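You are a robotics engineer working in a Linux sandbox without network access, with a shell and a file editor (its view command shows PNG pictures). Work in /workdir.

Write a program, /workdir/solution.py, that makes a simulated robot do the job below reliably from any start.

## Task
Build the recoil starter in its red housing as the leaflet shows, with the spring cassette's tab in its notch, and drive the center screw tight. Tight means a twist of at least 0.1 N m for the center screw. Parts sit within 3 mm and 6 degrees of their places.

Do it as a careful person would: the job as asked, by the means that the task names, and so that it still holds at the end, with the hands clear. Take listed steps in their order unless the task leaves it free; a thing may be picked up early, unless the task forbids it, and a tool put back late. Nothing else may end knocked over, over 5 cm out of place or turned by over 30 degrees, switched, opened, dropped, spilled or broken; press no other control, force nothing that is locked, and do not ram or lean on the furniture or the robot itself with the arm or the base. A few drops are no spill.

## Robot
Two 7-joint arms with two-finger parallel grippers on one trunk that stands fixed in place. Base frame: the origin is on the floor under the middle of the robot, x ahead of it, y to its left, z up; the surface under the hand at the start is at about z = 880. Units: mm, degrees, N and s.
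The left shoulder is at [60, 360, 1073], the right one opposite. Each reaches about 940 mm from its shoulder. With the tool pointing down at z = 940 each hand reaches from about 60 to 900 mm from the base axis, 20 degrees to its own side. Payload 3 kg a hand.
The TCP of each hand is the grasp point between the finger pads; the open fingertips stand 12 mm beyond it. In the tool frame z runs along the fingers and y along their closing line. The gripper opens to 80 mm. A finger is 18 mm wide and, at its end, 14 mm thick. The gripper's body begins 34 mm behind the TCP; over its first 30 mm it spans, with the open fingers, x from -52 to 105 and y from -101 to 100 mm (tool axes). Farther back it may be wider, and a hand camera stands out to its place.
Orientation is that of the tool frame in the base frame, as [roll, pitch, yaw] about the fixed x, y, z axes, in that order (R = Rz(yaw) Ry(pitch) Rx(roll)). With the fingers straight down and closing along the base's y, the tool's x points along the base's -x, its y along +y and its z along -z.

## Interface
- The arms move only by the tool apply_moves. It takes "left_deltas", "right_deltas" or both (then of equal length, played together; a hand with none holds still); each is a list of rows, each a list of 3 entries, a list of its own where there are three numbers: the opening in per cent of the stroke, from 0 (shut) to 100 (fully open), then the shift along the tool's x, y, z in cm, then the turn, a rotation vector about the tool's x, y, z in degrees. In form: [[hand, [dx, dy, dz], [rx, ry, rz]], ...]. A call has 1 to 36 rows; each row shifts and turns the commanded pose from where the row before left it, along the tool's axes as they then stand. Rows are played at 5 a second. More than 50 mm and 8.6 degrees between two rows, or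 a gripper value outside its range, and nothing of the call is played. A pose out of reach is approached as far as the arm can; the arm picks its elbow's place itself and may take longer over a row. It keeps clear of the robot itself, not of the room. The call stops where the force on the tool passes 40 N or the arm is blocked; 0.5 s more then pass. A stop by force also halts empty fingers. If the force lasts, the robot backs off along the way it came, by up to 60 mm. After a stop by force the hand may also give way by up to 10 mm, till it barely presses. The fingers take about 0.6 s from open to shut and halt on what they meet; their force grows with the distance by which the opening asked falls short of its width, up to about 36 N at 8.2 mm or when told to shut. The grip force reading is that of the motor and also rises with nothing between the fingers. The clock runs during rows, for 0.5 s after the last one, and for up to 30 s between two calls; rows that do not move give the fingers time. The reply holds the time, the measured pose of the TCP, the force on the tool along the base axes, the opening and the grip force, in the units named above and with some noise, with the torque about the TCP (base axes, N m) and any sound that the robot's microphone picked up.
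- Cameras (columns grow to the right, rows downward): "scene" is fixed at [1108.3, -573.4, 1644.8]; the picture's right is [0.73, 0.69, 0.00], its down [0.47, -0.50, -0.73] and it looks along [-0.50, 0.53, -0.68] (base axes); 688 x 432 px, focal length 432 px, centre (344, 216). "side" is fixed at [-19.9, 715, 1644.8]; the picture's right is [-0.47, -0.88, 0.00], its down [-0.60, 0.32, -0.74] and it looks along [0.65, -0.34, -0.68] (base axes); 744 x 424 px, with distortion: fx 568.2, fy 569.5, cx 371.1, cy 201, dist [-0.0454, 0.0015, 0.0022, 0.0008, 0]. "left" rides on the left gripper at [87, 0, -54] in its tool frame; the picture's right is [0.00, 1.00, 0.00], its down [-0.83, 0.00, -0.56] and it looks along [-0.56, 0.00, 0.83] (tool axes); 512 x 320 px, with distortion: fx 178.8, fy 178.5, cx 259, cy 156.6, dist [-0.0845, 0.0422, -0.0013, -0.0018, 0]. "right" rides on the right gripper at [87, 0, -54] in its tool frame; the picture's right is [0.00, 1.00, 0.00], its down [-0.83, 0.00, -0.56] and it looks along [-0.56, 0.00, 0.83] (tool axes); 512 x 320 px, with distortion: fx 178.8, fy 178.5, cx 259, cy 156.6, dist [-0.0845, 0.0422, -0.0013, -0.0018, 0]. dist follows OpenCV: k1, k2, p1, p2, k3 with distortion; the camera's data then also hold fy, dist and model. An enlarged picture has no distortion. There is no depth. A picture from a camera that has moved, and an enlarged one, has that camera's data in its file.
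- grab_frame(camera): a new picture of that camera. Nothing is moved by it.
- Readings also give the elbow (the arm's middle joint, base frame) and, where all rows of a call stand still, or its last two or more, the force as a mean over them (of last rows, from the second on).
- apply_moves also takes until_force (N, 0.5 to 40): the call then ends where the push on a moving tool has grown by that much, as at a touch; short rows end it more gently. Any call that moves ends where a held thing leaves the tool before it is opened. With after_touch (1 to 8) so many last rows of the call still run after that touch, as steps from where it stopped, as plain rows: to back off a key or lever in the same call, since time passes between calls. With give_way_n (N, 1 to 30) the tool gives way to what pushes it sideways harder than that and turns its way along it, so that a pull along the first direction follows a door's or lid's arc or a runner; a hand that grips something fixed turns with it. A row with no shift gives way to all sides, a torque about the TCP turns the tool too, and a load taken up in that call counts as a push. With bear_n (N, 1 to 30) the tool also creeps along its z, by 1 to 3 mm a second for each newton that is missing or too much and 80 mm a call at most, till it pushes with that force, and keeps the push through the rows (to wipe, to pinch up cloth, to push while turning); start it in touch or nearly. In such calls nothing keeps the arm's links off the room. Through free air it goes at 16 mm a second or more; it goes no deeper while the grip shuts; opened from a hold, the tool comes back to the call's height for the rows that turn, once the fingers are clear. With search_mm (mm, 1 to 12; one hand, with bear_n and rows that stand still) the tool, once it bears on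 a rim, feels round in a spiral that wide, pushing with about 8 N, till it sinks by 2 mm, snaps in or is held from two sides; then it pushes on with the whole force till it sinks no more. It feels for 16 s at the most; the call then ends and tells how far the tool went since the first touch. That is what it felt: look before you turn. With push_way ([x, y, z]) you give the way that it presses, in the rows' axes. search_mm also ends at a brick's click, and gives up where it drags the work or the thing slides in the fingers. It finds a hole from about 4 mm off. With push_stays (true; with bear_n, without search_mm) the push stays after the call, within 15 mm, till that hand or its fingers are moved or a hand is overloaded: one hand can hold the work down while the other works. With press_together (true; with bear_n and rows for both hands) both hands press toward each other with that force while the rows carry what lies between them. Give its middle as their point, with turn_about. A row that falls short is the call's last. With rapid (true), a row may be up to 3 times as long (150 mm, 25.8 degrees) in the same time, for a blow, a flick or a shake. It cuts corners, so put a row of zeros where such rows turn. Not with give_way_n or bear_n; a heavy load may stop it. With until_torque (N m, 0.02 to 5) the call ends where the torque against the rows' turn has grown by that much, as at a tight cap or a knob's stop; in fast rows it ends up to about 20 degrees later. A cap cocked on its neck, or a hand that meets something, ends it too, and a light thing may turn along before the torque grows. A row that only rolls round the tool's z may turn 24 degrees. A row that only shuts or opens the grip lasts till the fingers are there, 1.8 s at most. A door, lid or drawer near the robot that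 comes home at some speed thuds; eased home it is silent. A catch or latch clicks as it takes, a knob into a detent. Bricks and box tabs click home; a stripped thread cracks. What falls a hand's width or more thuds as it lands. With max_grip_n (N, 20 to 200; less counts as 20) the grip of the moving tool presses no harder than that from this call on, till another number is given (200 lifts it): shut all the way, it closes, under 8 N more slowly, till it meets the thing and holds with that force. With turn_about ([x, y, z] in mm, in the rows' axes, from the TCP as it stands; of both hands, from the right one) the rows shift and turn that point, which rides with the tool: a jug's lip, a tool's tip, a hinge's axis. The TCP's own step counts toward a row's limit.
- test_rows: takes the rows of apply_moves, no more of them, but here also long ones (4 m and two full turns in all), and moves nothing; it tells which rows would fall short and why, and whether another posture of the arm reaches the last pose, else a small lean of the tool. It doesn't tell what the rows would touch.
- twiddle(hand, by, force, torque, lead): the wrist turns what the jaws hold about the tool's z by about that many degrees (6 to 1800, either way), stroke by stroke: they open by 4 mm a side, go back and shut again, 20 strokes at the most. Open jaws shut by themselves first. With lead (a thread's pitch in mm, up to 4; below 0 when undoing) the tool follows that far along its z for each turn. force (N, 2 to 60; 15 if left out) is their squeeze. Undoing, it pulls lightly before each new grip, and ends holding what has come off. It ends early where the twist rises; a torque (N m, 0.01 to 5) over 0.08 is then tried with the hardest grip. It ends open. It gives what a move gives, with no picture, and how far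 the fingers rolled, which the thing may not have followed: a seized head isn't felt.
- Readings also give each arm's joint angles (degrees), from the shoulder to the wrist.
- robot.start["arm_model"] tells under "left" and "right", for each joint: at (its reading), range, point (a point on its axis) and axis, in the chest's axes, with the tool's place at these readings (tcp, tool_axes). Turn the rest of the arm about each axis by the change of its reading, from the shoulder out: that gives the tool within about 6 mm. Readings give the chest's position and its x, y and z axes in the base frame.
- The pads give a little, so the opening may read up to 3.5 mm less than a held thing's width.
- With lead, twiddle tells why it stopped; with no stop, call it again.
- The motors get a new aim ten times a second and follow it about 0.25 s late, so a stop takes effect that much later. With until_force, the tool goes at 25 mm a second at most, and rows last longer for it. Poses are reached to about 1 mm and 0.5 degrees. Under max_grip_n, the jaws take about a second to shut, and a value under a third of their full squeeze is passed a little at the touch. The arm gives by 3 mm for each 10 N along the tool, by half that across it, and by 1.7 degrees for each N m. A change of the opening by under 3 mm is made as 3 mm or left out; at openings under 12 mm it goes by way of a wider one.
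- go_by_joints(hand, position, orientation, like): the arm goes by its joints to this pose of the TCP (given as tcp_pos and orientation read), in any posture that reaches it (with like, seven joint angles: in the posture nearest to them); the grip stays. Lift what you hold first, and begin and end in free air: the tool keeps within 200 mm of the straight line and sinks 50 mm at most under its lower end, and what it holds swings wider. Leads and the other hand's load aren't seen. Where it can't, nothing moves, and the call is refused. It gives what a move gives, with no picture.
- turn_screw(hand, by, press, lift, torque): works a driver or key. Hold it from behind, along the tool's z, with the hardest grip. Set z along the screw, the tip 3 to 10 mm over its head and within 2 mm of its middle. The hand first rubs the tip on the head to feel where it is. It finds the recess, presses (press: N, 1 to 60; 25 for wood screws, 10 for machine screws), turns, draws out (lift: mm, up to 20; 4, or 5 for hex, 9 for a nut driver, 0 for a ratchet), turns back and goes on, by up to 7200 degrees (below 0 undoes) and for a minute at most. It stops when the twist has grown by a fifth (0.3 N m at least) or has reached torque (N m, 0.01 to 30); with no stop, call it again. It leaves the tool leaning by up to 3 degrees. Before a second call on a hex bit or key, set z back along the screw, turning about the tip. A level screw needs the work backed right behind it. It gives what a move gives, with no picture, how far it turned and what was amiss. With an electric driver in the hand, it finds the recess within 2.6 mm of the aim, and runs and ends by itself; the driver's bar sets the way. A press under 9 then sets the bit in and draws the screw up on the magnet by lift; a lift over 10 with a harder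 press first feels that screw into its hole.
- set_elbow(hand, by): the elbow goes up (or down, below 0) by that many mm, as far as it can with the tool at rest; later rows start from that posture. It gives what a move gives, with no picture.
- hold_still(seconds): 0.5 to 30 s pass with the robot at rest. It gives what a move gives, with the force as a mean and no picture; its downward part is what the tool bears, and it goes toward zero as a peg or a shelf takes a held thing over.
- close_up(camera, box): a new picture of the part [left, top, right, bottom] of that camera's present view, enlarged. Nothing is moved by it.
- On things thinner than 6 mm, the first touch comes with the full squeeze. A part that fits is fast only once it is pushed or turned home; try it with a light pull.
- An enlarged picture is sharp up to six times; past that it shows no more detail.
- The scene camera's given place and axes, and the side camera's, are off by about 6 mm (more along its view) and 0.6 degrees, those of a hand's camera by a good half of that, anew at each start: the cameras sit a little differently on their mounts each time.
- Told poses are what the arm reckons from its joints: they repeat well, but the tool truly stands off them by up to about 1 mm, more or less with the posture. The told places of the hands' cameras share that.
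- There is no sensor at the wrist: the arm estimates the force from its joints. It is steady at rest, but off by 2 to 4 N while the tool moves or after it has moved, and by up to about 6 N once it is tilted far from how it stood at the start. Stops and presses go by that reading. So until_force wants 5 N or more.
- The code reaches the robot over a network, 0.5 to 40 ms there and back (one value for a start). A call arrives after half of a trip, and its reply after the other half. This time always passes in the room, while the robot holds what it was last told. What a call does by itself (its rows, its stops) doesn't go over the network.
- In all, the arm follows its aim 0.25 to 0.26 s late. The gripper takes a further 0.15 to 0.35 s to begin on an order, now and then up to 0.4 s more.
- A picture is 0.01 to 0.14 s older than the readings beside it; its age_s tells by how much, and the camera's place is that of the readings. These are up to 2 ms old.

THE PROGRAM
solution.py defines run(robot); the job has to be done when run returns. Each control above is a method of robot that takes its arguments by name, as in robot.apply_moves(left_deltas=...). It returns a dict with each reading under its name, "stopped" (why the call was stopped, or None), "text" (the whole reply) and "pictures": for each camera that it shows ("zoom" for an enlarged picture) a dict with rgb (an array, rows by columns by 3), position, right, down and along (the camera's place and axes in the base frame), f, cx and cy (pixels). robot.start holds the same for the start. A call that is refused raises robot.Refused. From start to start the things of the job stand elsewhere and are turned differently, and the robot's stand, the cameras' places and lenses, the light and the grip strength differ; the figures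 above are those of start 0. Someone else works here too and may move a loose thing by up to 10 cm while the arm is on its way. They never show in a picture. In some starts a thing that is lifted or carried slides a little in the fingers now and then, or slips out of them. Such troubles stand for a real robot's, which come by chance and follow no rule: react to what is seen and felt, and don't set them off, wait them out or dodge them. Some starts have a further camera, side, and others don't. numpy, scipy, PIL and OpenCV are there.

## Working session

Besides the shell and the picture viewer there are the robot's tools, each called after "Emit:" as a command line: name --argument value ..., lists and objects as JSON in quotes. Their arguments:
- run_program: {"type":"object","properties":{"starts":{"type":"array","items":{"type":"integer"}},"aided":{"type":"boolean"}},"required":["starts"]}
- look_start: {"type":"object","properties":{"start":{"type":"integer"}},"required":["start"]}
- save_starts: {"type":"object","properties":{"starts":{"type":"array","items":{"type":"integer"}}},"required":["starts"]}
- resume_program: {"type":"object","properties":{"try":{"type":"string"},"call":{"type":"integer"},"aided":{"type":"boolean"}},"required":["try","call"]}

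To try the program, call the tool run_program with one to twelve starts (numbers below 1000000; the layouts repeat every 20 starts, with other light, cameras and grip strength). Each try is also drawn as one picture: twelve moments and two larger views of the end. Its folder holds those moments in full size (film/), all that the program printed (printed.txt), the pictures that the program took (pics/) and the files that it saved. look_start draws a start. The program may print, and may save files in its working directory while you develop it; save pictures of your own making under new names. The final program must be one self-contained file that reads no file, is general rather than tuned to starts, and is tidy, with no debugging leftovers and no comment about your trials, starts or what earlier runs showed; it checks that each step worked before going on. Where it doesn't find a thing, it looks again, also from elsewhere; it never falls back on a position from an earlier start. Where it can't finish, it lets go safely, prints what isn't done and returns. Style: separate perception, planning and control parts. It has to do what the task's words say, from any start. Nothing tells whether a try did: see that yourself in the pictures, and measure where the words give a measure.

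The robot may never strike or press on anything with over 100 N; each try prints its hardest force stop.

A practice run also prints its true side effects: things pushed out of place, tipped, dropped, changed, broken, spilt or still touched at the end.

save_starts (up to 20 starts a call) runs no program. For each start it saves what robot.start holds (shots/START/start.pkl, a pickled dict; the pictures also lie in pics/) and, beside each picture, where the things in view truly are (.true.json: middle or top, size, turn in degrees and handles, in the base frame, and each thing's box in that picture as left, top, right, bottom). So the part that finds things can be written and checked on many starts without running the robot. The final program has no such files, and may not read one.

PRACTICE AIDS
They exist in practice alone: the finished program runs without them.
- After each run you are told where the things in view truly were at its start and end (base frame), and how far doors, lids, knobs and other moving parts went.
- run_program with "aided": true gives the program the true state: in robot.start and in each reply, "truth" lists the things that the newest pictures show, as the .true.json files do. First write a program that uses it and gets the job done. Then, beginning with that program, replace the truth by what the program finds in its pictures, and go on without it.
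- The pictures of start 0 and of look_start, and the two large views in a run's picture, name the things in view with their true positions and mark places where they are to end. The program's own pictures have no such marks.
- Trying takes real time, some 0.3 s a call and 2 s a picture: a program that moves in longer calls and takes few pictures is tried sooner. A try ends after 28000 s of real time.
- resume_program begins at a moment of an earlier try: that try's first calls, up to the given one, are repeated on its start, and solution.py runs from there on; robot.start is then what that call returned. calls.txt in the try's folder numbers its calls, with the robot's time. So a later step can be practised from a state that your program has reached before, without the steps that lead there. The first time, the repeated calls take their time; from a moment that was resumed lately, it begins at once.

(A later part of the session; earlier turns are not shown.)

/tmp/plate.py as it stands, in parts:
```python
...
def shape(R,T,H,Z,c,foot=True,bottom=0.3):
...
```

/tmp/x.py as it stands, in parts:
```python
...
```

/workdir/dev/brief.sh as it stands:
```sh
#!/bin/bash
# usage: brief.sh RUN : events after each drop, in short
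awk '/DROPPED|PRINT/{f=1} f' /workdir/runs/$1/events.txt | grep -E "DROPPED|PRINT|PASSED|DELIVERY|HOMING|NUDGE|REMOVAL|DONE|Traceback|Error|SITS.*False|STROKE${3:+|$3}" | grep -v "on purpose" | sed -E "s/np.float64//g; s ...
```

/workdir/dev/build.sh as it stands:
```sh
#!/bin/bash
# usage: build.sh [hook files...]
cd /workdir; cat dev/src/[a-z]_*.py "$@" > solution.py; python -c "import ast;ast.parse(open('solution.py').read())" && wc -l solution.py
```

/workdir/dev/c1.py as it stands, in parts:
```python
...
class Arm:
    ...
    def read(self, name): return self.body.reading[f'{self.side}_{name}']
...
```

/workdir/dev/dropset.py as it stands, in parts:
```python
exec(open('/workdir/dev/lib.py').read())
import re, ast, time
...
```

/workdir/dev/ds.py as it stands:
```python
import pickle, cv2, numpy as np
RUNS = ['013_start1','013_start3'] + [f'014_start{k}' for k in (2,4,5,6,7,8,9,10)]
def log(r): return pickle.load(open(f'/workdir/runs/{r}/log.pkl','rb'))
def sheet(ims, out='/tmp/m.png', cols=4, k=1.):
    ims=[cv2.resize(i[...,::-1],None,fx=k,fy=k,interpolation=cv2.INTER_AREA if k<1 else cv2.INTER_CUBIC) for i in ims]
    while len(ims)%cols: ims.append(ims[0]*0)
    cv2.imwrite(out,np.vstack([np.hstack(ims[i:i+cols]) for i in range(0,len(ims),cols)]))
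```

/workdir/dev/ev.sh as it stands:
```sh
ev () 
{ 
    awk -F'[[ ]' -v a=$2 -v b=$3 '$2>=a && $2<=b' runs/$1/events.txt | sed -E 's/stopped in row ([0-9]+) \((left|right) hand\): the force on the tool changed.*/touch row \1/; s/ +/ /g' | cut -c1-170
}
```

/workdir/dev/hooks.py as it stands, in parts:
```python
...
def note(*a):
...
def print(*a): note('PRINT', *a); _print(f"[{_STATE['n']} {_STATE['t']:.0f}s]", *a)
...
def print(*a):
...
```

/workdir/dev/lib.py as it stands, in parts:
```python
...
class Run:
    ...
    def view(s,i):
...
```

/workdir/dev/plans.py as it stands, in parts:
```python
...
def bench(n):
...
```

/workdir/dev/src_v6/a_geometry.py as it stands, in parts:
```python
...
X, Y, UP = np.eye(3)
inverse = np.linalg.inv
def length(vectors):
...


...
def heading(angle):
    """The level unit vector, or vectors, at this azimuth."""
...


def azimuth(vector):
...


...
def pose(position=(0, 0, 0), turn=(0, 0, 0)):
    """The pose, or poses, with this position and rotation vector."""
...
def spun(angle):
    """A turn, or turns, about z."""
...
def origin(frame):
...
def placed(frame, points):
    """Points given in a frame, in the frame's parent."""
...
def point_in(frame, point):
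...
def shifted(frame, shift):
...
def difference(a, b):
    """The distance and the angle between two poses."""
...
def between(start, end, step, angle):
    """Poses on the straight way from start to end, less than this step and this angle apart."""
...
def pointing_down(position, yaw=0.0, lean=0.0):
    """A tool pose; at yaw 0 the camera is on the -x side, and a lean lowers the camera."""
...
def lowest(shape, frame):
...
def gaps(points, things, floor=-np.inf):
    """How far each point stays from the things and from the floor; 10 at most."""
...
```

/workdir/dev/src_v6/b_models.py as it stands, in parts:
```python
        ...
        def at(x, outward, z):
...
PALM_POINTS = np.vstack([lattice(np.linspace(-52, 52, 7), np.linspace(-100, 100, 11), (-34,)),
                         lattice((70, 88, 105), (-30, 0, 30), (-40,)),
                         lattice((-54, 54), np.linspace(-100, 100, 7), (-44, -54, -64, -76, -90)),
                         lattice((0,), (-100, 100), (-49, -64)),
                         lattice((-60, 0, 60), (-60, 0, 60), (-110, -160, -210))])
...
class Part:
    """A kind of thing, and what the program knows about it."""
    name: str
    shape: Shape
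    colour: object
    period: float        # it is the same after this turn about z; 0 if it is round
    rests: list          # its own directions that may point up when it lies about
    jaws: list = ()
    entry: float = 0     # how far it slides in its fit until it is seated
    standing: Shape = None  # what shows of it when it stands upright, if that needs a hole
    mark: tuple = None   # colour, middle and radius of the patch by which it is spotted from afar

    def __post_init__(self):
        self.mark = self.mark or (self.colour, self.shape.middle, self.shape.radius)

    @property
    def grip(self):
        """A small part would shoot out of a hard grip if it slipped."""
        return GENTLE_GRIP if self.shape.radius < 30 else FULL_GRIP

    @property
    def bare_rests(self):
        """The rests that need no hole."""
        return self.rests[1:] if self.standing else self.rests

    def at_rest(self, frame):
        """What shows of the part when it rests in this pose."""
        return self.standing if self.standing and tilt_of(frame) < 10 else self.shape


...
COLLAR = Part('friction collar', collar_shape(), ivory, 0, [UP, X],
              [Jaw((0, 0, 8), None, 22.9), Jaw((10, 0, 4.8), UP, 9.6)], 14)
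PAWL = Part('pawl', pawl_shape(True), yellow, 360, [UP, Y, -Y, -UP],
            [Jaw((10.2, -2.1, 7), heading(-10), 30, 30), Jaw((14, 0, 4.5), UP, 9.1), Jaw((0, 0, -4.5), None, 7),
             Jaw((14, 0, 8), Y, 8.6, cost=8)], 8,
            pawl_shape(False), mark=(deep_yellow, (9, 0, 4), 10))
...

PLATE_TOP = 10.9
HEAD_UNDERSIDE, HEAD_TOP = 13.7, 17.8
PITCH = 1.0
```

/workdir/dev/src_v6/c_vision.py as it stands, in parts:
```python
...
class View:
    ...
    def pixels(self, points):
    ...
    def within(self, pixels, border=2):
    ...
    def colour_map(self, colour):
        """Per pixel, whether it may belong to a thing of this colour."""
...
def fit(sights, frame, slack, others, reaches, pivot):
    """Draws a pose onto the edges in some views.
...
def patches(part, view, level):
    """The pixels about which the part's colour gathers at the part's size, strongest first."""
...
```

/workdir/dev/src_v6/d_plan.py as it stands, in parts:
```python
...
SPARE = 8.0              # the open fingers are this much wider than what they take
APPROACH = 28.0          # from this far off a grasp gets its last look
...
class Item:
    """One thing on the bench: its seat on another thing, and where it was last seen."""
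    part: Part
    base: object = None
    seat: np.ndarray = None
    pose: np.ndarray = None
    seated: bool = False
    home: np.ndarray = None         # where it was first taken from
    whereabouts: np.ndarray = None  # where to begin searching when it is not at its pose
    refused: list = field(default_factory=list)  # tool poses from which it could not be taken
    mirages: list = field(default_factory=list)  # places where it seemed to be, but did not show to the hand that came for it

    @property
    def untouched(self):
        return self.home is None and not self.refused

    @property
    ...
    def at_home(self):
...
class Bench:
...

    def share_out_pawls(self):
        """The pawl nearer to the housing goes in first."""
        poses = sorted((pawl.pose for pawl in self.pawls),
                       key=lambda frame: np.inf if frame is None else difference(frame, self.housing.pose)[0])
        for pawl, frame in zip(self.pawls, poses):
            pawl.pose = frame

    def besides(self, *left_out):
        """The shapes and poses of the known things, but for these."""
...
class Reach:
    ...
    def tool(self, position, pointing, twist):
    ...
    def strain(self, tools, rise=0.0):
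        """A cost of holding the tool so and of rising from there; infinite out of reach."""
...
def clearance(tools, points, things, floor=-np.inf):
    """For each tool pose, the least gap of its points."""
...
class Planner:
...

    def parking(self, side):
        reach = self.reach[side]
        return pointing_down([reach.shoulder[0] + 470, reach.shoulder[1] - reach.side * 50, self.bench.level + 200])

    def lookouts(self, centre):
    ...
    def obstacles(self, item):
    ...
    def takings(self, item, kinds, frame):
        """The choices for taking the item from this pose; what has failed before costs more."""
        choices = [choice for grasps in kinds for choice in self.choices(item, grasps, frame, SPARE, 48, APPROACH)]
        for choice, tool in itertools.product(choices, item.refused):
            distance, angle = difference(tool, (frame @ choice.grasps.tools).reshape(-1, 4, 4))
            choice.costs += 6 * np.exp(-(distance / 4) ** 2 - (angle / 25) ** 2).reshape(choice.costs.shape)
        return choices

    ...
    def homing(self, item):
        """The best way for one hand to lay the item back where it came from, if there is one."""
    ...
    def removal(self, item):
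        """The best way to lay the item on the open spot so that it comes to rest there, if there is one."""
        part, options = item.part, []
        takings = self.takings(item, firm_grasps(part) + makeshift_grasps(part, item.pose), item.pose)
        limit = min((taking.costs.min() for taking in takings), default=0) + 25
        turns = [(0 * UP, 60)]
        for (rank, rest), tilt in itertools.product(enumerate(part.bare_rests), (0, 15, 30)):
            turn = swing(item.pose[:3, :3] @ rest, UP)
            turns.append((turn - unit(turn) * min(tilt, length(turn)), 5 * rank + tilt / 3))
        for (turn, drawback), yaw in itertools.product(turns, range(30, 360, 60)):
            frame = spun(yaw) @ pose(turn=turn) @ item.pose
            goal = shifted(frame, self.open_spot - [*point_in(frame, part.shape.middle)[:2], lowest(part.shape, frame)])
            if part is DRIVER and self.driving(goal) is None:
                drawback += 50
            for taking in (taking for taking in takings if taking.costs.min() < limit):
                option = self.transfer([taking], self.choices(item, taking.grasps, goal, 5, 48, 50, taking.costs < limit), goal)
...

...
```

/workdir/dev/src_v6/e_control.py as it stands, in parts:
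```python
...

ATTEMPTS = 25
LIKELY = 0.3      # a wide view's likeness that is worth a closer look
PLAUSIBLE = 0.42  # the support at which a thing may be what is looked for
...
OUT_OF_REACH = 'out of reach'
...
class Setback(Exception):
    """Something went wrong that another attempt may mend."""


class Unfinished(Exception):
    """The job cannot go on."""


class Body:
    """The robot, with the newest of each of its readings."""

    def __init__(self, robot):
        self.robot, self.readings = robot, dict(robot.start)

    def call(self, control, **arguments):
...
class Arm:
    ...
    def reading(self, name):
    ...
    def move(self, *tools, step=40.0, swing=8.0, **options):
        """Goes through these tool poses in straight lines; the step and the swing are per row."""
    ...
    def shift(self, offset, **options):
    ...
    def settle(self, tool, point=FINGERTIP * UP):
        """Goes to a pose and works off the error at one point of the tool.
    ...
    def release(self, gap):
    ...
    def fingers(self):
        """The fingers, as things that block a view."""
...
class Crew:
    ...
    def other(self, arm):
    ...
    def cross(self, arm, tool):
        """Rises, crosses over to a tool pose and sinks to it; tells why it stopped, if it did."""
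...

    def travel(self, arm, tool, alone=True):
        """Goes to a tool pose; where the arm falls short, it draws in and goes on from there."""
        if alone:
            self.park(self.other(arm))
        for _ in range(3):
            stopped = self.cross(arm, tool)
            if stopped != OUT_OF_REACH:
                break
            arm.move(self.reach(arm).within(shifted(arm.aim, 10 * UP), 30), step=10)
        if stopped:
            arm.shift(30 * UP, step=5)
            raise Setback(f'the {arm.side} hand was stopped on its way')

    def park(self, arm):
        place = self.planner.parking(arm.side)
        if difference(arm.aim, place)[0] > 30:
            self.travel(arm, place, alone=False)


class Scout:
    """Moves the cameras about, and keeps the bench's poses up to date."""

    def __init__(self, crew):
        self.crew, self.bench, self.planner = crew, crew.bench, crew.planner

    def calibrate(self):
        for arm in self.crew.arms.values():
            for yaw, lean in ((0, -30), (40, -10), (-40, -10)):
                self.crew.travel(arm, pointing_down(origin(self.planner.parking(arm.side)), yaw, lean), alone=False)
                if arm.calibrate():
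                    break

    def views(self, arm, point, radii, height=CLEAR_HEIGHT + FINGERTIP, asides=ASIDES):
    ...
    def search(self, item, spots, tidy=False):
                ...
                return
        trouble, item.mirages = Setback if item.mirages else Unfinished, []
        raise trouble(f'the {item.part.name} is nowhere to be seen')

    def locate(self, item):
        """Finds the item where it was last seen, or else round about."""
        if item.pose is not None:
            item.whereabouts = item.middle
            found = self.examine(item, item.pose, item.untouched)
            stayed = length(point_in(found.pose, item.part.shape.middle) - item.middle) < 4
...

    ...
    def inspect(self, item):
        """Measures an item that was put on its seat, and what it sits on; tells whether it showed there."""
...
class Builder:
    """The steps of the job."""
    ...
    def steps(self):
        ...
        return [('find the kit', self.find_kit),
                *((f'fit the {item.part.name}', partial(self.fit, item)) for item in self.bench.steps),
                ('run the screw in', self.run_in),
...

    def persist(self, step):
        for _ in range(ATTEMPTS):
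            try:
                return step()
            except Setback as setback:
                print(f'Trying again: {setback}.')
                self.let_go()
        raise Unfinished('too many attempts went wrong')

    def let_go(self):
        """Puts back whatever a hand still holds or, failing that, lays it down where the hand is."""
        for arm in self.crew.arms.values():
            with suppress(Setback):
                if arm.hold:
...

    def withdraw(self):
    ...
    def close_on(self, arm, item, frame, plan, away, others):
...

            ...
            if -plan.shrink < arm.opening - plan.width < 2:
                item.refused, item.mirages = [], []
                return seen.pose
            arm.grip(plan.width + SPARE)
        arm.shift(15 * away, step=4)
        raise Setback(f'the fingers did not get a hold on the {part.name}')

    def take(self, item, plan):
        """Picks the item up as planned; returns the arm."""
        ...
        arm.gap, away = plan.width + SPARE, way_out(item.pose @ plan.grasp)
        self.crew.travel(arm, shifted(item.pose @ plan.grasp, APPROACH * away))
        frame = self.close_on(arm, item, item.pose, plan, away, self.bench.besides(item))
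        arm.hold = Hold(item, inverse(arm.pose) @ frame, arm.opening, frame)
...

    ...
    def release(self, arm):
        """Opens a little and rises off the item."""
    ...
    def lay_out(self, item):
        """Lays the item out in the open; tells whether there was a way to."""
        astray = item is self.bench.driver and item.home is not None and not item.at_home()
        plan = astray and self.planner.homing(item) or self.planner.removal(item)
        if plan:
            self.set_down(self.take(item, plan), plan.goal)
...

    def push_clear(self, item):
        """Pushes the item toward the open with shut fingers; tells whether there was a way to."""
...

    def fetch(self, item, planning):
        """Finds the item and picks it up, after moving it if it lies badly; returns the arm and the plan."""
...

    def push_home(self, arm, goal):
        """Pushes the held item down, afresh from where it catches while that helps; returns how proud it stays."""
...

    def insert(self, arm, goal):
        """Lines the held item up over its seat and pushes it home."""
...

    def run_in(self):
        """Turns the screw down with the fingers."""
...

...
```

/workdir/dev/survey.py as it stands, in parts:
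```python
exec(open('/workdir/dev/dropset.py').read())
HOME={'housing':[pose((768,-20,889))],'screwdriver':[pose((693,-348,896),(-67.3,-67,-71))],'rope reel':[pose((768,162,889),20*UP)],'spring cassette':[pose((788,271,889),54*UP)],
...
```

```bash
cd /workdir && cat > /tmp/ed.py <<'EOF'
import sys; sys.path.insert(0,'/workdir/dev'); from edit import *
# ---- planning
sub('d', """    seated: bool = False
""", """    seated: bool = False
    buried: bool = False            # it fell in beside the reel
""")
sub('d', """    def share_out_pawls(self):""", '''    def in_housing(self, item):
        return length((item.middle - origin(self.housing.pose))[:2]) < HOUSING_RADIUS

    def beside_reel(self, item):
        """Whether the item lies in the gap round the reel, too deep for the fingers."""
        heights = placed(item.pose, item.part.shape.hull)[:, 2] - self.level
        return self.reel.seated and self.in_housing(item) and heights.min() < FLANGE_TOP - 4 and heights.max() < FLANGE_TOP + 6

    def may_hide(self, item):
        """Whether it may be the reel that keeps the item from being seen or taken."""
        return self.reel.seated and item.home is not None and (item.pose is None or self.in_housing(item))

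    def share_out_pawls(self):''')
sub('b', """PLATE_TOP = 10.9
""", """HOUSING_RADIUS, FLANGE_TOP = 75.0, 28.3
PLATE_TOP = 10.9
""")
sub('d', """    def parking(self, side):
        reach = self.reach[side]
        return pointing_down([reach.shoulder[0] + 470, reach.shoulder[1] - reach.side * 50, self.bench.level + 200])
""", '''    def free_spot(self, item):
        """The place by the open spot where no other thing lies."""
        others = self.bench.besides(item)
        return max(self.open_spot + np.outer((0, 1, -1, 2, -2), 80 * Y), key=lambda spot: min(gaps(spot[None], others)[0], 60))

    def parking(self, side):
        reach = self.reach[side]
        return pointing_down([reach.shoulder[0] + 470, reach.shoulder[1] - reach.side * 50, self.bench.level + 200])

    def retreat(self, side):
        """A place farther back and higher up than the parking place."""
        return shifted(self.parking(side), [-120, self.reach[side].side * 30, 130])

    def intrudes(self, side, tool):
        """Whether a hand in this pose is far into the other one's half."""
        return np.min(placed(tool, PALM_POINTS)[:, 1] * self.reach[side].side) < -200
''')
sub('d', """        choices = [choice for grasps in kinds for choice in self.choices(item, grasps, frame, SPARE, 48, APPROACH)]
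""", """        rise = max(APPROACH, item.seated * (item.part.entry + 10))
        choices = [choice for grasps in kinds for choice in self.choices(item, grasps, frame, SPARE, 48, rise)]
""")
sub('d', """        part, options = item.part, []
        takings""", """        part, spot, options = item.part, self.free_spot(item), []
        takings""")
sub('d', "goal = shifted(frame, self.open_spot - [", "goal = shifted(frame, spot - [")
# ---- control
sub('e', "ATTEMPTS = 25\n", "PATIENCE = 30     # for the setbacks in one step\n")
sub('e', '''    """Something went wrong that another attempt may mend."""
''', '''    """Something went wrong that another attempt may mend."""
    weight = 1


class Stuck(Setback):
    """A thing cannot be found, or cannot be got at."""
    weight = 6

    def __init__(self, item, trouble):
        super().__init__(f'the {item.part.name} {trouble}')
        self.item = item
''')
sub('e', '''    @property
    def torque(self):''', '''    @property
    def wound_up(self):
        """Whether the upper arm has turned over, which leaves the shoulder little room to move."""
        return abs(self.reading('joint angles')[2]) > 75

    def unwind(self, tool):
        """Goes by the joints to this pose, in the posture that the arm had at first."""
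        orientation = Rotation.from_matrix(tool[:3, :3]).as_euler('xyz', degrees=True)
        self.body.call('go_by_joints', hand=self.side, position=origin(tool).tolist(), orientation=orientation.tolist(),
                       like=list(self.body.robot.start[f'{self.side}_joint angles']))
        self.aim = self.pose

    @property
    def torque(self):''')
between('e', "    def travel(self, arm, tool, alone=True):", "class Scout:", '''    def travel(self, arm, tool, alone=True):
        """Goes to a tool pose; where the arm falls short, it draws in and goes on from there."""
        if alone:
            self.park(self.other(arm), self.planner.intrudes(arm.side, tool))
        if alone and not arm.hold:
            self.unwind(arm)
        for _ in range(3):
            stopped = self.cross(arm, tool)
            if stopped != OUT_OF_REACH:
                break
            arm.move(self.reach(arm).within(shifted(arm.aim, 10 * UP), 30), step=10)
            self.unwind(arm)
        if stopped:
            arm.shift(30 * UP, step=5)
            raise Setback(f'the {arm.side} hand was stopped on its way')

    def unwind(self, arm):
        """Gives a wound-up arm its plain posture again, well away from everything."""
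        if arm.wound_up:
            retreat = self.planner.retreat(arm.side)
            self.cross(arm, retreat)
            if origin(arm.pose)[2] > self.bench.level + 160:
                with suppress(Setback):
                    arm.unwind(retreat)

    def park(self, arm, far=False):
        places = [self.planner.retreat(arm.side)] if far else [self.planner.parking(arm.side), self.planner.retreat(arm.side)]
        if all(difference(arm.aim, place)[0] > 30 for place in places):
            self.travel(arm, places[0], alone=False)


''')
sub('e', """        trouble, item.mirages = Setback if item.mirages else Unfinished, []
        raise trouble(f'the {item.part.name} is nowhere to be seen')
""", """        item.mirages = []
        raise Stuck(item, 'is nowhere to be seen')
""")
sub('e', """        if item.pose is not None:
            item.whereabouts = item.middle
""", """        if item.seated and self.inspect(item):
            return
        if item.pose is not None:
            item.whereabouts, item.seated = item.middle, False
""")
sub('e', "partial(self.fit, item)", "partial(self.assemble, item)")
between('e', "    def persist(self, step):", "    def let_go(self):", '''    def persist(self, step):
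        patience = PATIENCE
        while True:
            try:
                return step()
            except Setback as setback:
                patience -= setback.weight
                if patience <= 0:
                    raise Unfinished(f'too much went wrong, and now {setback}') from setback
                print(f'Trying again: {setback}.')
                self.let_go()

''')
sub('e', """        self.crew.travel(arm, shifted(item.pose @ plan.grasp, APPROACH * away))
""", """        item.refused.append(item.pose @ plan.grasp)
        self.crew.travel(arm, shifted(item.pose @ plan.grasp, APPROACH * away))
        item.refused.pop()
""")
sub('e', '''        """Lays the item out in the open; tells whether there was a way to."""
        astray = item is self.bench.driver and item.home is not None and not item.at_home()
        plan = astray and self.planner.homing(item) or self.planner.removal(item)
''', '''        """Lays the item back in its old place, or else out in the open; tells whether there was a way to."""
        homeward = item.seated or item is self.bench.driver and item.home is not None and not item.at_home()
        plan = homeward and self.planner.homing(item) or self.planner.removal(item)
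''')
between('e', "    def fetch(self, item, planning):", "    def push_home(self, arm, goal):", '''    def get_at(self, item):
        """Finds the item, and pushes it elsewhere where the fingers keep failing on it."""
        self.scout.locate(item)
        if self.bench.beside_reel(item):
            raise Stuck(item, 'has fallen in beside the reel')
        if len(item.refused) > 2 and self.push_clear(item):
            self.get_at(item)
        elif len(item.refused) > 4 and self.bench.may_hide(item):
            item.refused = []
            raise Stuck(item, 'gives the fingers no hold')

    def move_aside(self, item):
        if not (self.lay_out(item) or self.push_clear(item)):
            raise Stuck(item, 'cannot be taken as it lies')

    def fetch(self, item, planning):
        """Finds the item and picks it up, after moving it if it lies badly; returns the arm and the plan."""
        for _ in range(4):
            self.get_at(item)
            plan = planning(item)
            if plan:
                return self.take(item, plan), plan
            self.move_aside(item)
        raise Setback(f'the {item.part.name} still lies badly')

    def take_out(self, item):
        """Brings the item out of the housing, if it is in there."""
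        for _ in range(4):
            self.get_at(item)
            if not self.bench.in_housing(item):
                return
            self.move_aside(item)
        raise Setback(f'the {item.part.name} is still in the housing')

    def dig_out(self):
        """Takes out all that is on the reel, the reel, and then what has fallen in beside it."""
        for item in sorted(reversed(self.bench.steps[1:]), key=lambda item: item.buried):
            if item.home is not None:
                self.take_out(item)
            item.buried = False

''')
sub('e', '''    def run_in(self):''', '''    def assemble(self, last):
        """Fits the parts that are still out, in their order, up to this one."""
        steps = self.bench.steps
        try:
            if any(item.buried for item in steps):
                self.dig_out()
            for item in steps[:steps.index(last) + 1]:
                if not item.seated:
                    self.fit(item)
        except Stuck as stuck:
            stuck.item.buried |= self.bench.may_hide(stuck.item)
            raise

    def run_in(self):''')
sub('e', """            arm.grip(plan.width + SPARE)
        arm.shift(15 * away, step=4)
""", """            if arm.opening > 2:
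                arm.grip(plan.width + SPARE)
        arm.shift(15 * away, step=4)
""")
EOF
python /tmp/ed.py && sed -n 1,30p dev/src/a_geometry.py && grep -n "def gaps" -A22 dev/src/a_geometry.py
```

```text
"""Builds the recoil starter in its housing and drives the center screw tight.

The file has five parts: geometry, the models of the parts and of the hand,
perception, planning and control.  Units are mm, degrees, N and N m; a pose is
a 4 x 4 matrix, in the base frame unless its name says otherwise.
"""
import itertools
from contextlib import suppress
from dataclasses import dataclass, field, replace
from functools import cache, partial, reduce

import cv2
import numpy as np
from scipy.spatial.transform import Rotation

# ---------------------------------------------------------------------------
# Geometry
# ---------------------------------------------------------------------------

X, Y, UP = np.eye(3)
inverse = np.linalg.inv


def length(vectors):
    return np.sqrt(np.einsum('...i,...i', vectors, vectors))


def unit(vectors):
    return vectors / (length(vectors)[..., None] + 1e-12)

265:def gaps(points, things, floor=-np.inf):
266-    """How far each point stays from the things and from the floor; 10 at most."""
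267-    flat = points.reshape(-1, 3)
268-    result = np.minimum(flat[:, 2] - floor, 10)
269-    spread = length(flat - flat[0]).max()
270-    for shape, frame in things:
271-        back = inverse(frame)
272-        solids = [solid for solid in shape.solids if solid.depth(point_in(back, flat[0])) > -spread - 10]
273-        local = placed(back, flat) if solids else None
274-        for solid in solids:
275-            near = np.nonzero((local[:, 2] < solid.high + 10) & (local[:, 2] > solid.low - 10))[0]
276-            result[near] = np.minimum(result[near], -solid.depth(local[near]))
277-    return result.reshape(points.shape[:-1])
```

```bash
cd /workdir && cat > /tmp/ed.py <<'EOF'
import sys; sys.path.insert(0,'/workdir/dev'); from edit import *
sub('d', """        others = self.bench.besides(item)
        return max(self.open_spot + np.outer((0, 1, -1, 2, -2), 80 * Y), key=lambda spot: min(gaps(spot[None], others)[0], 60))
""", """        spots, room = self.open_spot + np.outer((0, 1, -1, 2, -2), 80 * Y), 60
        for other in self.bench.items:
            if other is not item and other.pose is not None:
                room = np.minimum(room, length(spots - other.middle) - other.part.shape.radius)
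        return spots[np.argmax(room)]
""")
sub('e', """            if arm.opening > 2:
                arm.grip(plan.width + SPARE)
""", """            arm.grip(min(arm.opening, plan.width) + SPARE)
""")
EOF
python /tmp/ed.py
cat > dev/gaps.py <<'EOF'

DROP = {DROPS}
LAST = {LAST}
_RNG = []
def _drop(b, arm, goal):
    item, rng = arm.hold.item, _RNG[0]
    shape, centre = item.part.shape, origin(b.bench.housing.pose)
    reach = b.crew.reach(arm)
    for _ in range(200):
        angle = rng.uniform(0, 360)
        radial, tangent = heading(angle), heading(angle + 90)
        frame = goal
        if item.part is PAWL:
            frame = spun(angle + rng.choice([90, -90]))
        if item.part is COLLAR:
            tool = goal @ inverse(arm.hold.frame)
            frame = spun(angle + rng.choice([90, -90]) - azimuth(tool[:3, 1])) @ goal
            frame = pose(turn=tangent * rng.choice([-60, 60])) @ frame
        frame = shifted(frame, centre + 64.5 * radial - point_in(frame, shape.middle))
        frame = shifted(frame, (centre[2] + 36 - lowest(shape, frame)) * UP)
        tool = frame @ inverse(arm.hold.frame)
        room = clearance(tool[None], PALM_POINTS, b.planner.obstacles(item), b.bench.level)[0]
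        if np.isfinite(reach.strain(tool, 25)) and reach.strain(tool, 25) < 3 and room > 5: break
    else:
        note('NO WAY TO DROP'); DROP[item.part.name] = 0; return
    b.crew.travel(arm, tool)
    arm.settle(tool, origin(arm.hold.frame))
    arm.release(arm.opening + 8)
    arm.shift(30 * UP)
    arm.gap = 0
    item.pose, item.whereabouts = None, origin(arm.pose)
    r = b.crew.body.call('close_up', camera='scene', box=[0, 0, 688, 432])
    seen = [(t['centre'], t['yaw'], t['tilt']) for t in _STATE['truth'] if item.part.name.split()[-1] in t['name']]
    note('DROPPED', item.part.name, round(angle), seen)
    DROP[item.part.name] -= 1
    raise Setback('(dropped on purpose)')
_old_insert = Builder.insert
def _insert(b, arm, goal):
    if DROP.get(arm.hold.item.part.name) and (arm.hold.item.part is not PAWL or b.bench.pawls[0].seated): _drop(b, arm, goal)
    return _old_insert(b, arm, goal)
Builder.insert = _insert
def _run(robot):
    b = Builder(robot)
    seed = int(robot.start['pictures']['scene']['rgb'].sum()) % 100000
    _RNG.append(np.random.default_rng(seed))
    try:
        for name, step in b.steps():
            b.persist(step)
            note('DONE', name)
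            if LAST in name: break
        print('built')
    except Unfinished as e:
        print('STOPPED', e)
    finally:
        b.withdraw()
EOF
cat > dev/mkgap.sh <<'EOF'
#!/bin/bash
cd /workdir; sed "s/{DROPS}/$1/; s/{LAST}/'$2'/" dev/gaps.py > /tmp/x.py; dev/build.sh dev/hooks.py /tmp/x.py
EOF
chmod +x dev/mkgap.sh; dev/mkgap.sh "{'friction collar':1}" collar
```

```text
2323 solution.py
```

Emit:
run_program --starts '[112,113,114,115]' --aided true

```text
start 112: the program ran to its end; ended at 326 s after 214 calls; force stops 0; side effects: none; picture: runs/043_start112/film.png
truly, at the start (base frame, mm): spring cassette middle [785.0, 268.0, 894.0], turned -35.0 degrees; rope reel middle [768.0, 162.0, 902.0], turned -70.0 degrees; starter pawl middle [772.0, -172.0, 902.0], turned -90.0 degrees; starter pawl middle [772.0, -220.0, 902.0], turned -90.0 degrees; friction collar middle [838.0, -210.0, 894.0], turned -90.0 degrees; friction plate middle [840.0, -300.0, 894.0], turned -90.0 degrees; cross screwdriver middle [694.0, -248.0, 904.0], turned -90.0 degrees; starter housing middle [777.0, -1.0, 915.0], turned -90.0 degrees; starter job board middle [768.0, -20.0, 903.0], turned -90.0 degrees; tire inflator pressure dial middle [922.0, 5.0, 940.0], turned to 0.0 degrees (shut 0.0, open 120.0)
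truly, at the end (base frame, mm): spring cassette middle [763.0, -19.0, 899.0], turned -90.0 degrees; rope reel middle [768.0, -19.0, 917.0], turned -91.0 degrees; starter pawl middle [772.0, -172.0, 902.0], turned -90.0 degrees; starter pawl middle [772.0, -220.0, 902.0], turned -90.0 degrees; friction collar middle [768.0, -20.0, 932.0], turned 174.0 degrees; friction plate middle [840.0, -300.0, 894.0], turned -90.0 degrees; cross screwdriver middle [694.0, -248.0, 904.0], turned -90.0 degrees; starter leaflet middle [698.0, 594.0, 1013.0], turned -66.0 degrees; maple block middle [770.0, -590.0, 915.0], turned 100.0 degrees; starter job board middle [768.0, -20.0, 903.0], turned -90.0 degrees; starter housing middle [777.0, -1.0, 915.0], turned -90.0 degrees
truly, parts that move: tire inflator pressure dial turns from 0 (shut) to 120 (open) degrees: 0 at the start, 0 to 0 on the way, 0 at the end; measuring drawer slides from 0 (shut) to 352 (open) mm: 0 at the start, 0 to 0 on the way, 0 at the end; spanners drawer slides from 0 (shut) to 352 (open) mm: 0 at the start, 0 to 0 on the way, 0 at the end; tire inflator start button slides from 0 (shut) to 4 (open) mm: -0 at the start, -0 to -0 on the way, -0 at the end; locks drawer slides from 0 (shut) to 352 (open) mm: 0 at the start, 0 to 0 on the way, 0 at the end
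[81 114s] Trying again: the spring cassette slipped out of the fingers.
[213 322s] built

start 113: the program ran to its end; ended at 281 s after 201 calls; force stops 0; side effects: none; picture: runs/043_start113/film.png
truly, at the start (base frame, mm): spring cassette middle [785.0, 268.0, 894.0], turned -35.0 degrees; rope reel middle [768.0, 162.0, 902.0], turned -70.0 degrees; starter pawl middle [772.0, -172.0, 902.0], turned -90.0 degrees; starter pawl middle [772.0, -220.0, 902.0], turned -90.0 degrees; friction collar middle [838.0, -210.0, 894.0], turned -90.0 degrees; friction plate middle [840.0, -300.0, 894.0], turned -90.0 degrees; cross screwdriver middle [694.0, -248.0, 904.0], turned -90.0 degrees; starter housing middle [777.0, -1.0, 915.0], turned -90.0 degrees; maple block middle [770.0, -590.0, 915.0], turned 100.0 degrees; starter job board middle [768.0, -20.0, 903.0], turned -90.0 degrees; tire inflator pressure dial middle [922.0, 5.0, 940.0], turned to 0.0 degrees (shut 0.0, open 120.0)
truly, at the end (base frame, mm): spring cassette middle [764.0, -20.0, 899.0], turned -90.0 degrees; rope reel middle [768.0, -20.0, 917.0], turned -91.0 degrees; starter pawl middle [772.0, -172.0, 902.0], turned -90.0 degrees; starter pawl middle [772.0, -220.0, 902.0], turned -90.0 degrees; friction collar middle [768.0, -20.0, 932.0], turned 179.0 degrees; friction plate middle [840.0, -300.0, 894.0], turned -90.0 degrees; cross screwdriver middle [694.0, -248.0, 904.0], turned -90.0 degrees; starter leaflet middle [688.0, 592.0, 1013.0], turned -67.0 degrees; maple block middle [770.0, -590.0, 915.0], turned 100.0 degrees; starter job board middle [768.0, -20.0, 903.0], turned -90.0 degrees; starter housing middle [777.0, -1.0, 915.0], turned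 -90.0 degrees
truly, parts that move: tire inflator pressure dial turns from 0 (shut) to 120 (open) degrees: 0 at the start, 0 to 0 on the way, 0 at the end; measuring drawer slides from 0 (shut) to 352 (open) mm: 0 at the start, 0 to 0 on the way, 0 at the end; spanners drawer slides from 0 (shut) to 352 (open) mm: 0 at the start, 0 to 0 on the way, 0 at the end; tire inflator start button slides from 0 (shut) to 4 (open) mm: -0 at the start, -0 to -0 on the way, -0 at the end; locks drawer slides from 0 (shut) to 352 (open) mm: 0 at the start, 0 to 0 on the way, 0 at the end; bronze bushing slides from 0 (shut) to 17 (open) mm: 0 at the start, 0 to 0 on the way, 0 at the end
[139 199s] Trying again: the friction collar is no longer where it was.
[200 277s] built

start 114: the program ran to its end; ended at 456 s after 289 calls; force stops 0; side effects: none; picture: runs/043_start114/film.png
truly, at the start (base frame, mm): spring cassette middle [785.0, 268.0, 894.0], turned -35.0 degrees; rope reel middle [768.0, 162.0, 902.0], turned -70.0 degrees; starter pawl middle [772.0, -172.0, 902.0], turned -90.0 degrees; starter pawl middle [772.0, -220.0, 902.0], turned -90.0 degrees; friction collar middle [838.0, -210.0, 894.0], turned -90.0 degrees; friction plate middle [840.0, -300.0, 894.0], turned -90.0 degrees; cross screwdriver middle [694.0, -248.0, 904.0], turned -90.0 degrees; starter housing middle [777.0, -1.0, 915.0], turned -90.0 degrees; starter job board middle [768.0, -20.0, 903.0], turned -90.0 degrees; tire inflator pressure dial middle [922.0, 5.0, 940.0], turned to 0.0 degrees (shut 0.0, open 120.0); tire inflator air chuck middle [990.0, -130.0, 1022.0], turned -90.0 degrees
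truly, at the end (base frame, mm): spring cassette middle [763.0, -20.0, 899.0], turned -90.0 degrees; rope reel middle [768.0, -20.0, 917.0], turned -92.0 degrees; starter pawl middle [772.0, -172.0, 902.0], turned -90.0 degrees; starter pawl middle [772.0, -220.0, 902.0], turned -90.0 degrees; friction collar middle [768.0, -19.0, 932.0], turned 170.0 degrees; friction plate middle [840.0, -300.0, 894.0], turned -90.0 degrees; cross screwdriver middle [694.0, -248.0, 904.0], turned -90.0 degrees; starter leaflet middle [680.0, 594.0, 1013.0], turned -77.0 degrees; maple block middle [770.0, -590.0, 915.0], turned 100.0 degrees; starter job board middle [768.0, -20.0, 903.0], turned -90.0 degrees; starter housing middle [777.0, -1.0, 915.0], turned -90.0 degrees
truly, parts that move: tire inflator pressure dial turns from 0 (shut) to 120 (open) degrees: 0 at the start, 0 to 0 on the way, 0 at the end; measuring drawer slides from 0 (shut) to 352 (open) mm: 0 at the start, 0 to 0 on the way, 0 at the end; spanners drawer slides from 0 (shut) to 352 (open) mm: 0 at the start, 0 to 0 on the way, 0 at the end; tire inflator start button slides from 0 (shut) to 4 (open) mm: -0 at the start, -0 to -0 on the way, -0 at the end; locks drawer slides from 0 (shut) to 352 (open) mm: 0 at the start, 0 to 0 on the way, 0 at the end
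[288 451s] built

start 115: the program ran to its end; ended at 303 s after 209 calls; force stops 0; side effects: none; picture: runs/043_start115/film.png
truly, at the start (base frame, mm): spring cassette middle [785.0, 268.0, 894.0], turned -35.0 degrees; rope reel middle [768.0, 162.0, 902.0], turned -70.0 degrees; starter pawl middle [772.0, -172.0, 902.0], turned -90.0 degrees; starter pawl middle [772.0, -220.0, 902.0], turned -90.0 degrees; friction collar middle [838.0, -210.0, 894.0], turned -90.0 degrees; friction plate middle [840.0, -300.0, 894.0], turned -90.0 degrees; cross screwdriver middle [694.0, -248.0, 904.0], turned -90.0 degrees
truly, at the end (base frame, mm): spring cassette middle [764.0, -20.0, 899.0], turned -90.0 degrees; rope reel middle [768.0, -20.0, 917.0], turned -91.0 degrees; starter pawl middle [772.0, -172.0, 902.0], turned -90.0 degrees; starter pawl middle [772.0, -220.0, 902.0], turned -90.0 degrees; friction collar middle [768.0, -20.0, 932.0], turned 59.0 degrees; friction plate middle [840.0, -300.0, 894.0], turned -90.0 degrees; cross screwdriver middle [694.0, -248.0, 904.0], turned -90.0 degrees; starter leaflet middle [697.0, 600.0, 1013.0], turned -67.0 degrees; maple block middle [770.0, -590.0, 915.0], turned 100.0 degrees; starter job board middle [768.0, -20.0, 903.0], turned -90.0 degrees; starter housing middle [777.0, -1.0, 915.0], turned -90.0 degrees
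truly, parts that move: measuring drawer slides from 0 (shut) to 352 (open) mm: 0 at the start, 0 to 0 on the way, 0 at the end; spanners drawer slides from 0 (shut) to 352 (open) mm: 0 at the start, 0 to 0 on the way, 0 at the end; tire inflator pressure dial turns from 0 (shut) to 120 (open) degrees: 0 at the start, 0 to 0 on the way, 0 at the end; tire inflator start button slides from 0 (shut) to 4 (open) mm: -0 at the start, -0 to -0 on the way, -0 at the end; locks drawer slides from 0 (shut) to 352 (open) mm: 0 at the start, 0 to 0 on the way, 0 at the end; bronze bushing slides from 0 (shut) to 17 (open) mm: 0 at the start, 0 to 0 on the way, 0 at the end
[208 299s] built
```

```bash
cd /workdir && for s in 112 113 114 115; do echo == $s; dev/brief.sh 043_start$s 170 "NO WAY"; done
```

```text
== 112
81 PRINT the cassette slipped out of the fingers.
88 DELIVERY cassette (left, 56, cost, 10.4, (29.0)) 1.0s
119 DONE fit the cassette
124 DELIVERY reel (left, 57.8, cost, 3.3, (13.0)) 1.6s
156 DONE fit the reel
160 DELIVERY collar (right, 22.9, cost, 2.3, (-64.0)) 1.5s
180 DROPPED collar 145 [([735.0, 5.0, 923.0], 54.0, 0)]
188 DELIVERY collar (right, 22.9, cost, 3.1, (-64.0)) 0.9s
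213 DONE fit the collar
213 PRINT built
== 113
139 PRINT the collar is no longer where it was.
150 DELIVERY collar (right, 22.9, cost, 7.5, (-66.0)) 0.7s
168 DROPPED collar 274 [([762.0, -61.0, 923.0], 179.0, 0)]
174 DELIVERY collar (right, 22.9, cost, 3.5, (-64.0)) 0.9s
200 DONE fit the collar
200 PRINT built
== 114
191 DROPPED collar 155 [([730.0, -5.0, 923.0], 66.0, 0)]
256 DELIVERY collar (right, 22.9, cost, 2.3, (-64.0)) 1.1s
288 DONE fit the collar
288 PRINT built
== 115
170 DROPPED collar 176 [([727.0, -16.0, 923.0], 89.0, 0)]
177 DELIVERY collar (right, 22.9, cost, 2.3, (56.0)) 1.0s
208 DONE fit the collar
208 PRINT built
```

```bash
cd /workdir && . dev/ev.sh; ev 043_start114 191 256 | grep -v "^.*!" | cut -c1-175 | head -60; ev 043_start113 128 150 | cut -c1-170 | head -30
```

```text
[191 268s] DROPPED friction collar 155 [([730.0, -5.0, 923.0], 66.0, 0)]
[191 268s] PRINT Trying again: (dropped on purpose).
[195 278s] guess friction collar 50 [([759.0, 28.0, 939.0], 90, 0.53), ([724.0, -42.0, 928.0], 90, 0.5), ([680.0, 159.0, 900.0], 113, 0.47)] 2.3s
[199 284s] #31 identify friction collar examine sup 0.18 [767.9, 35.8, 931.6, -100.3, -98.1, -44.4] d [ 9.3 7.5 -7.1 -42.2 2.7 4.6] 4.2s
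[204 296s] #32 identify friction collar examine sup 0.22 [722.9, -45.0, 926.7, 30.8, -121.4, 16.2] d [ -1.5 -3.3 -1.1 19.4 -28.6 -11.1] 4.2s
[209 308s] #33 identify friction collar examine sup 0.23 [684.3, 175.0, 886.3, 98.7, -0.1, 150.4] d [ 4.4 15.8 -13.8 -46.6 -26.2 84.2] 4.3s
[213 316s] #34 identify friction collar examine sup 0.21 [803.0, 14.7, 931.6, -85.6, -3.8, -153.2] d [ 10.7 4. -1. -122.3 -42.8 -94.7] 4.5s
[218 328s] #35 identify friction collar examine sup 0.26 [681.3, -175.7, 925.8, 64.1, -3.0, 162.8] d [-16. -13.1 -15.9 -81.5 89.2 117.3] 4.5s
[223 340s] #36 identify friction collar examine sup 0.20 [683.7, 181.6, 887.4, -99.5, -0.1, -149.9] d [ -0.1 -9.4 -3.6 -45.6 -5.4 -18.1] 4.3s
[225 347s] guess friction collar 63 [([661.0, 156.0, 909.0], 44, 0.45), ([673.0, 178.0, 898.0], 127, 0.41), ([725.0, 20.0, 933.0], 131, 0.4)] 1.4s
[229 352s] #37 identify friction collar examine sup 0.20 [673.0, 172.9, 889.3, 74.8, -0.1, 163.6] d [ 12.3 16.4 -19.8 14.3 4.6 13.2] 4.1s
[233 359s] #38 identify friction collar examine sup 0.28 [675.3, 178.7, 900.6, -0.0, -109.9, -0.0] d [ 1.9 1.1 2.7 84.3 13.7 44.9] 4.5s
[237 368s] #39 identify friction collar examine sup 0.29 [724.4, 15.0, 935.6, -54.4, -77.6, -54.4] d [ -0.6 -4.6 2.3 39.1 14.4 -12.5] 4.7s
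[242 380s] #40 identify friction collar examine sup 0.37 [716.3, -37.0, 929.5, 29.8, -121.0, 15.9] d [-0.3 -3.6 0.8 14.6 16.9 27.5] 4.7s
[246 390s] #41 identify friction collar examine sup 0.07 [376.2, -87.9, 890.9, -29.9, -36.8, -74.0] d [-26.3 25.2 9.7 50.9 -4. -98.5] 4.4s
[250 398s] #42 identify friction collar examine sup 0.27 [390.3, 9.6, 889.4, 127.3, -0.4, 126.9] d [ -6.9 34.8 -5.3 -77. -14.1 12.3] 4.2s
[252 406s] guess friction collar 76 [([734.0, -1.0, 918.0], 47, 0.59), ([690.0, -177.0, 931.0], 66, 0.5), ([717.0, -51.0, 937.0], 128, 0.46)] 2.0s
[256 411s] #43 identify friction collar examine sup 0.68 [730.6, -5.6, 918.6, -0.0, -0.0, 0.0] d [ -3.3 -4.3 0.1 28.8 58.6 -147.5] 1.7s
[256 411s] DELIVERY friction collar ('right', 22.9, [0.0, 0.0, 14.5, 23.5, 178.5, 0.0], 'cost', 2.3, 'goal', [768.6, -20.2, 927.2, -0.1, 0.1, 105.0], 'twist', np.float64(
[129 185s] #20 track housing align sup 0.92 [768.4, -20.0, 888.8, 0.1, -0.1, 0.1] d [ 0.5 -1.6 0.3 0.1 -0.1 -0.1] 0.5s
[132 188s] #21 track housing align sup 0.91 [768.0, -19.8, 888.3, 0.0, 0.0, 0.0] d [ 0.1 -1.3 -0.2 0. 0. -0.1] 0.5s
[132 188s] #22 track rope reel inspect sup 0.90 [768.3, -18.7, 903.6, 0.3, 0.1, -180.0] d [-0.3 0.5 -0.1 0.4 -0.2 -0.2] 0.5s
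[132 188s] SITS rope reel True [-0.3, 0.3, 0.2, -0.0, 0.2, -0.2]
[132 188s] DONE fit the rope reel
[136 195s] #23 identify friction collar examine sup 0.76 [838.4, -209.6, 887.7, 0.0, 0.0, 0.0] d [ 0.2 -0.1 -0.2 -0. 0. 0. ] 0.4s
[136 195s] DELIVERY friction collar ('right', 22.9, [0.0, 0.0, 14.5, 0.0, 180.0, 0.0], 'cost', 3.2, 'goal', [767.9, -18.4, 926.5, 0.0, 0.0, 90.0], 'twist', np.float64(-64
[139 199s] #24 track friction collar close_on sup 0.03 [838.3, -209.2, 887.7, 0.0, 0.0, 0.0] d [-0.1 0.3 -0. 0. -0. -0. ] 0.1s
[139 199s] PRINT Trying again: the friction collar is no longer where it was.
[144 204s] #25 identify friction collar examine sup 0.02 [845.8, -219.3, 888.9, 0.0, 0.0, 0.0] d [ 7.4 -9.7 1.2 -0. -0. -0. ] 0.8s
[146 206s] guess friction collar 44 [([849.0, -117.0, 891.0], 0, 0.76), ([1003.0, 16.0, 883.0], 40, 0.33), ([954.0, -102.0, 891.0], 131, 0.31)] 1.4s
[150 211s] #26 identify friction collar examine sup 0.70 [850.8, -116.0, 887.8, -0.0, -0.0, 0.0] d [ 1.9 1.3 -3.3 -0. -0. 8.6] 1.6s
[150 211s] DELIVERY friction collar ('right', 22.9, [-1.0, -1.0, 15.9, -65.3, 157.7, 5.7], 'cost', 7.5, 'goal', [767.9, -18.4, 926.5, 0.0, 0.0, 45.0], 'twist', np.float64
```

```bash
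cd /workdir && cat dev/lib.py | head -60; cat > /tmp/v.py <<'EOF'
exec(open('/workdir/dev/lib.py').read())
r = Run('043_start114')
v = r.view(50)
im = v.rgb.astype(np.uint8).copy()
cm = (np.dstack([v.colour_map(ivory)]*3)*255).astype(np.uint8)
P = patches(COLLAR, v, 890)
for k,p in enumerate(P[:20]):
    cv2.putText(cm, str(k), tuple(int(x) for x in p), 0, 0.5, (255,0,0), 1)
print(v.pixels(np.array([730,-5,923.])), v.white)
sheet([im, cm], cols=2)
EOF
OMP_NUM_THREADS=1 python /tmp/v.py
```

```text
import sys, os, pickle, glob
os.chdir('/workdir'); sys.path.insert(0,'/workdir/dev')
for _f in sorted(glob.glob('dev/src/[a-z]_*.py')): exec(compile(open(_f).read(),_f,'exec'))
from ds import RUNS, log, sheet
np.set_printoptions(suppress=True, linewidth=190, precision=2)
_a=np.degrees(np.arcsin(.5628)); _r=np.radians(_a)
MOUNT=np.eye(4); MOUNT[:3,3]=[86.6,0,-53.6]; MOUNT[:3,:3]=np.array([[0,1,0],[-np.cos(_r),0,-np.sin(_r)],[-np.sin(_r),0,np.cos(_r)]]).T
def draw(view, items, others=(), k=1., gain=1.):
    im=cv2.resize(np.clip(view.rgb*gain,0,255).astype(np.uint8),None,fx=k,fy=k,interpolation=cv2.INTER_CUBIC)
    for shape,frame in items:
        p,_=visible_contours(shape,frame,view,others)
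        for u in view.pixels(placed(frame,p)): cv2.circle(im,tuple(int(a) for a in np.clip((u*k-.5)*16,-1e5,1e5)),14,(0,255,0),-1,cv2.LINE_AA,4)
    return im
def vec(T): return np.r_[origin(T),turn_of(T)]
def calib(L,h):
    E=[e for e in L if e['tag']=='finger' and e['hand']==h]
    S=[(finger_shape(e['last'][h+'_opening']),View(e['pic'],MOUNT)) for e in E]
    g=np.arange(-10,10.1,1); F=pose(np.array(list(itertools.product(g,g,g))))@FINGER_AXES
    sc=sum(likeness(s,F,v,1,None,2) for s,v in S)/3; T=F[sc.argmax()]
    f=fit(S,T,[5,5,5,.35,.35,.35],pivot=point_in(inverse(T),origin(MOUNT)),reaches=(1,.6,.4,.3,.3))
    mount=FINGER_AXES@inverse(f.pose)@MOUNT
    s,v=S[2]; p=np.array([[sg*(9+11.8),z,8.74] for sg in(-1,1) for z in range(-3,8)])
    white=np.median(v.lookup(cv2.GaussianBlur(v.rgb,(0,0),2),v.pixels(placed(f.pose,p))),0)+8
    return mount,white
def tool_of(e): return camera_pose(e['pic'])@inverse(MOUNT)
def mkview(e,cal):
    h=e['hand']; T=tool_of(e); v=View(e['pic'],T@cal[h][0],cal[h][1],[(finger_shape(e['last'][h+'_opening']),T@FINGER_AXES)]); v.tool=T; v.e=e; return v
def rect(v,c,z,half,n=600,gain=1):
    g=np.linspace(-half,half,n); Yy,Xx=np.meshgrid(g,g)
    uv=v.pixels(np.stack([c[0]-Xx,c[1]-Yy,0*Xx+z],-1)).astype(np.float32)-.5
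    return np.clip(cv2.remap(v.rgb,uv,None,cv2.INTER_CUBIC)*gain,0,255).astype(np.uint8)
SHAPES={p.name+k:s for p in (HOUSING,CASSETTE,REEL,COLLAR,PAWL,PLATE,SCREW,DRIVER) for s,k in ((p.shape,''),(p.standing,'*')) if s}
PARTS={p.name:p for p in (HOUSING,CASSETTE,REEL,COLLAR,PAWL,PLATE,SCREW,DRIVER)}
class Run:
    def __init__(s,name):
        s.name=name; d=pickle.load(open(f'runs/{name}/log.pkl','rb')); s.views,s.fits=d['views'],d['fits']
    def view(s,i):
        e=s.views[i]; v=View(dict(rgb=cv2.imdecode(e['jpg'],1),f=e['f'],cx=e['centre'][0],cy=e['centre'][1]),e['camera'],e['white'],[(finger_shape(e['opening']),e['tool']@FINGER_AXES)]); v.e=e; v.index=i; return v
    def args(s,k):
        f=s.fits[k]; return (PARTS if f['kind']=='identify' else SHAPES)[f['name']],[s.view(i) for i in f['views']],f['frame'],[(SHAPES[n],T) for n,T in f['others'] if n]
    def show(s,k,T=None,gain=1.3):
        f=s.fits[k]; what,V,_,O=s.args(k); T=f['pose'] if T is None else T
        return [draw(v,[(what.at_rest(T) if isinstance(what,Part) else what,T)],O,gain=gain) for v in V]
def truth(e,name): return [(t['centre'],t['yaw'],t['tilt']) for t in e['truth'] or [] if name in t['name']]
[254.06 212.27] [173.  168.5 170.5]
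```

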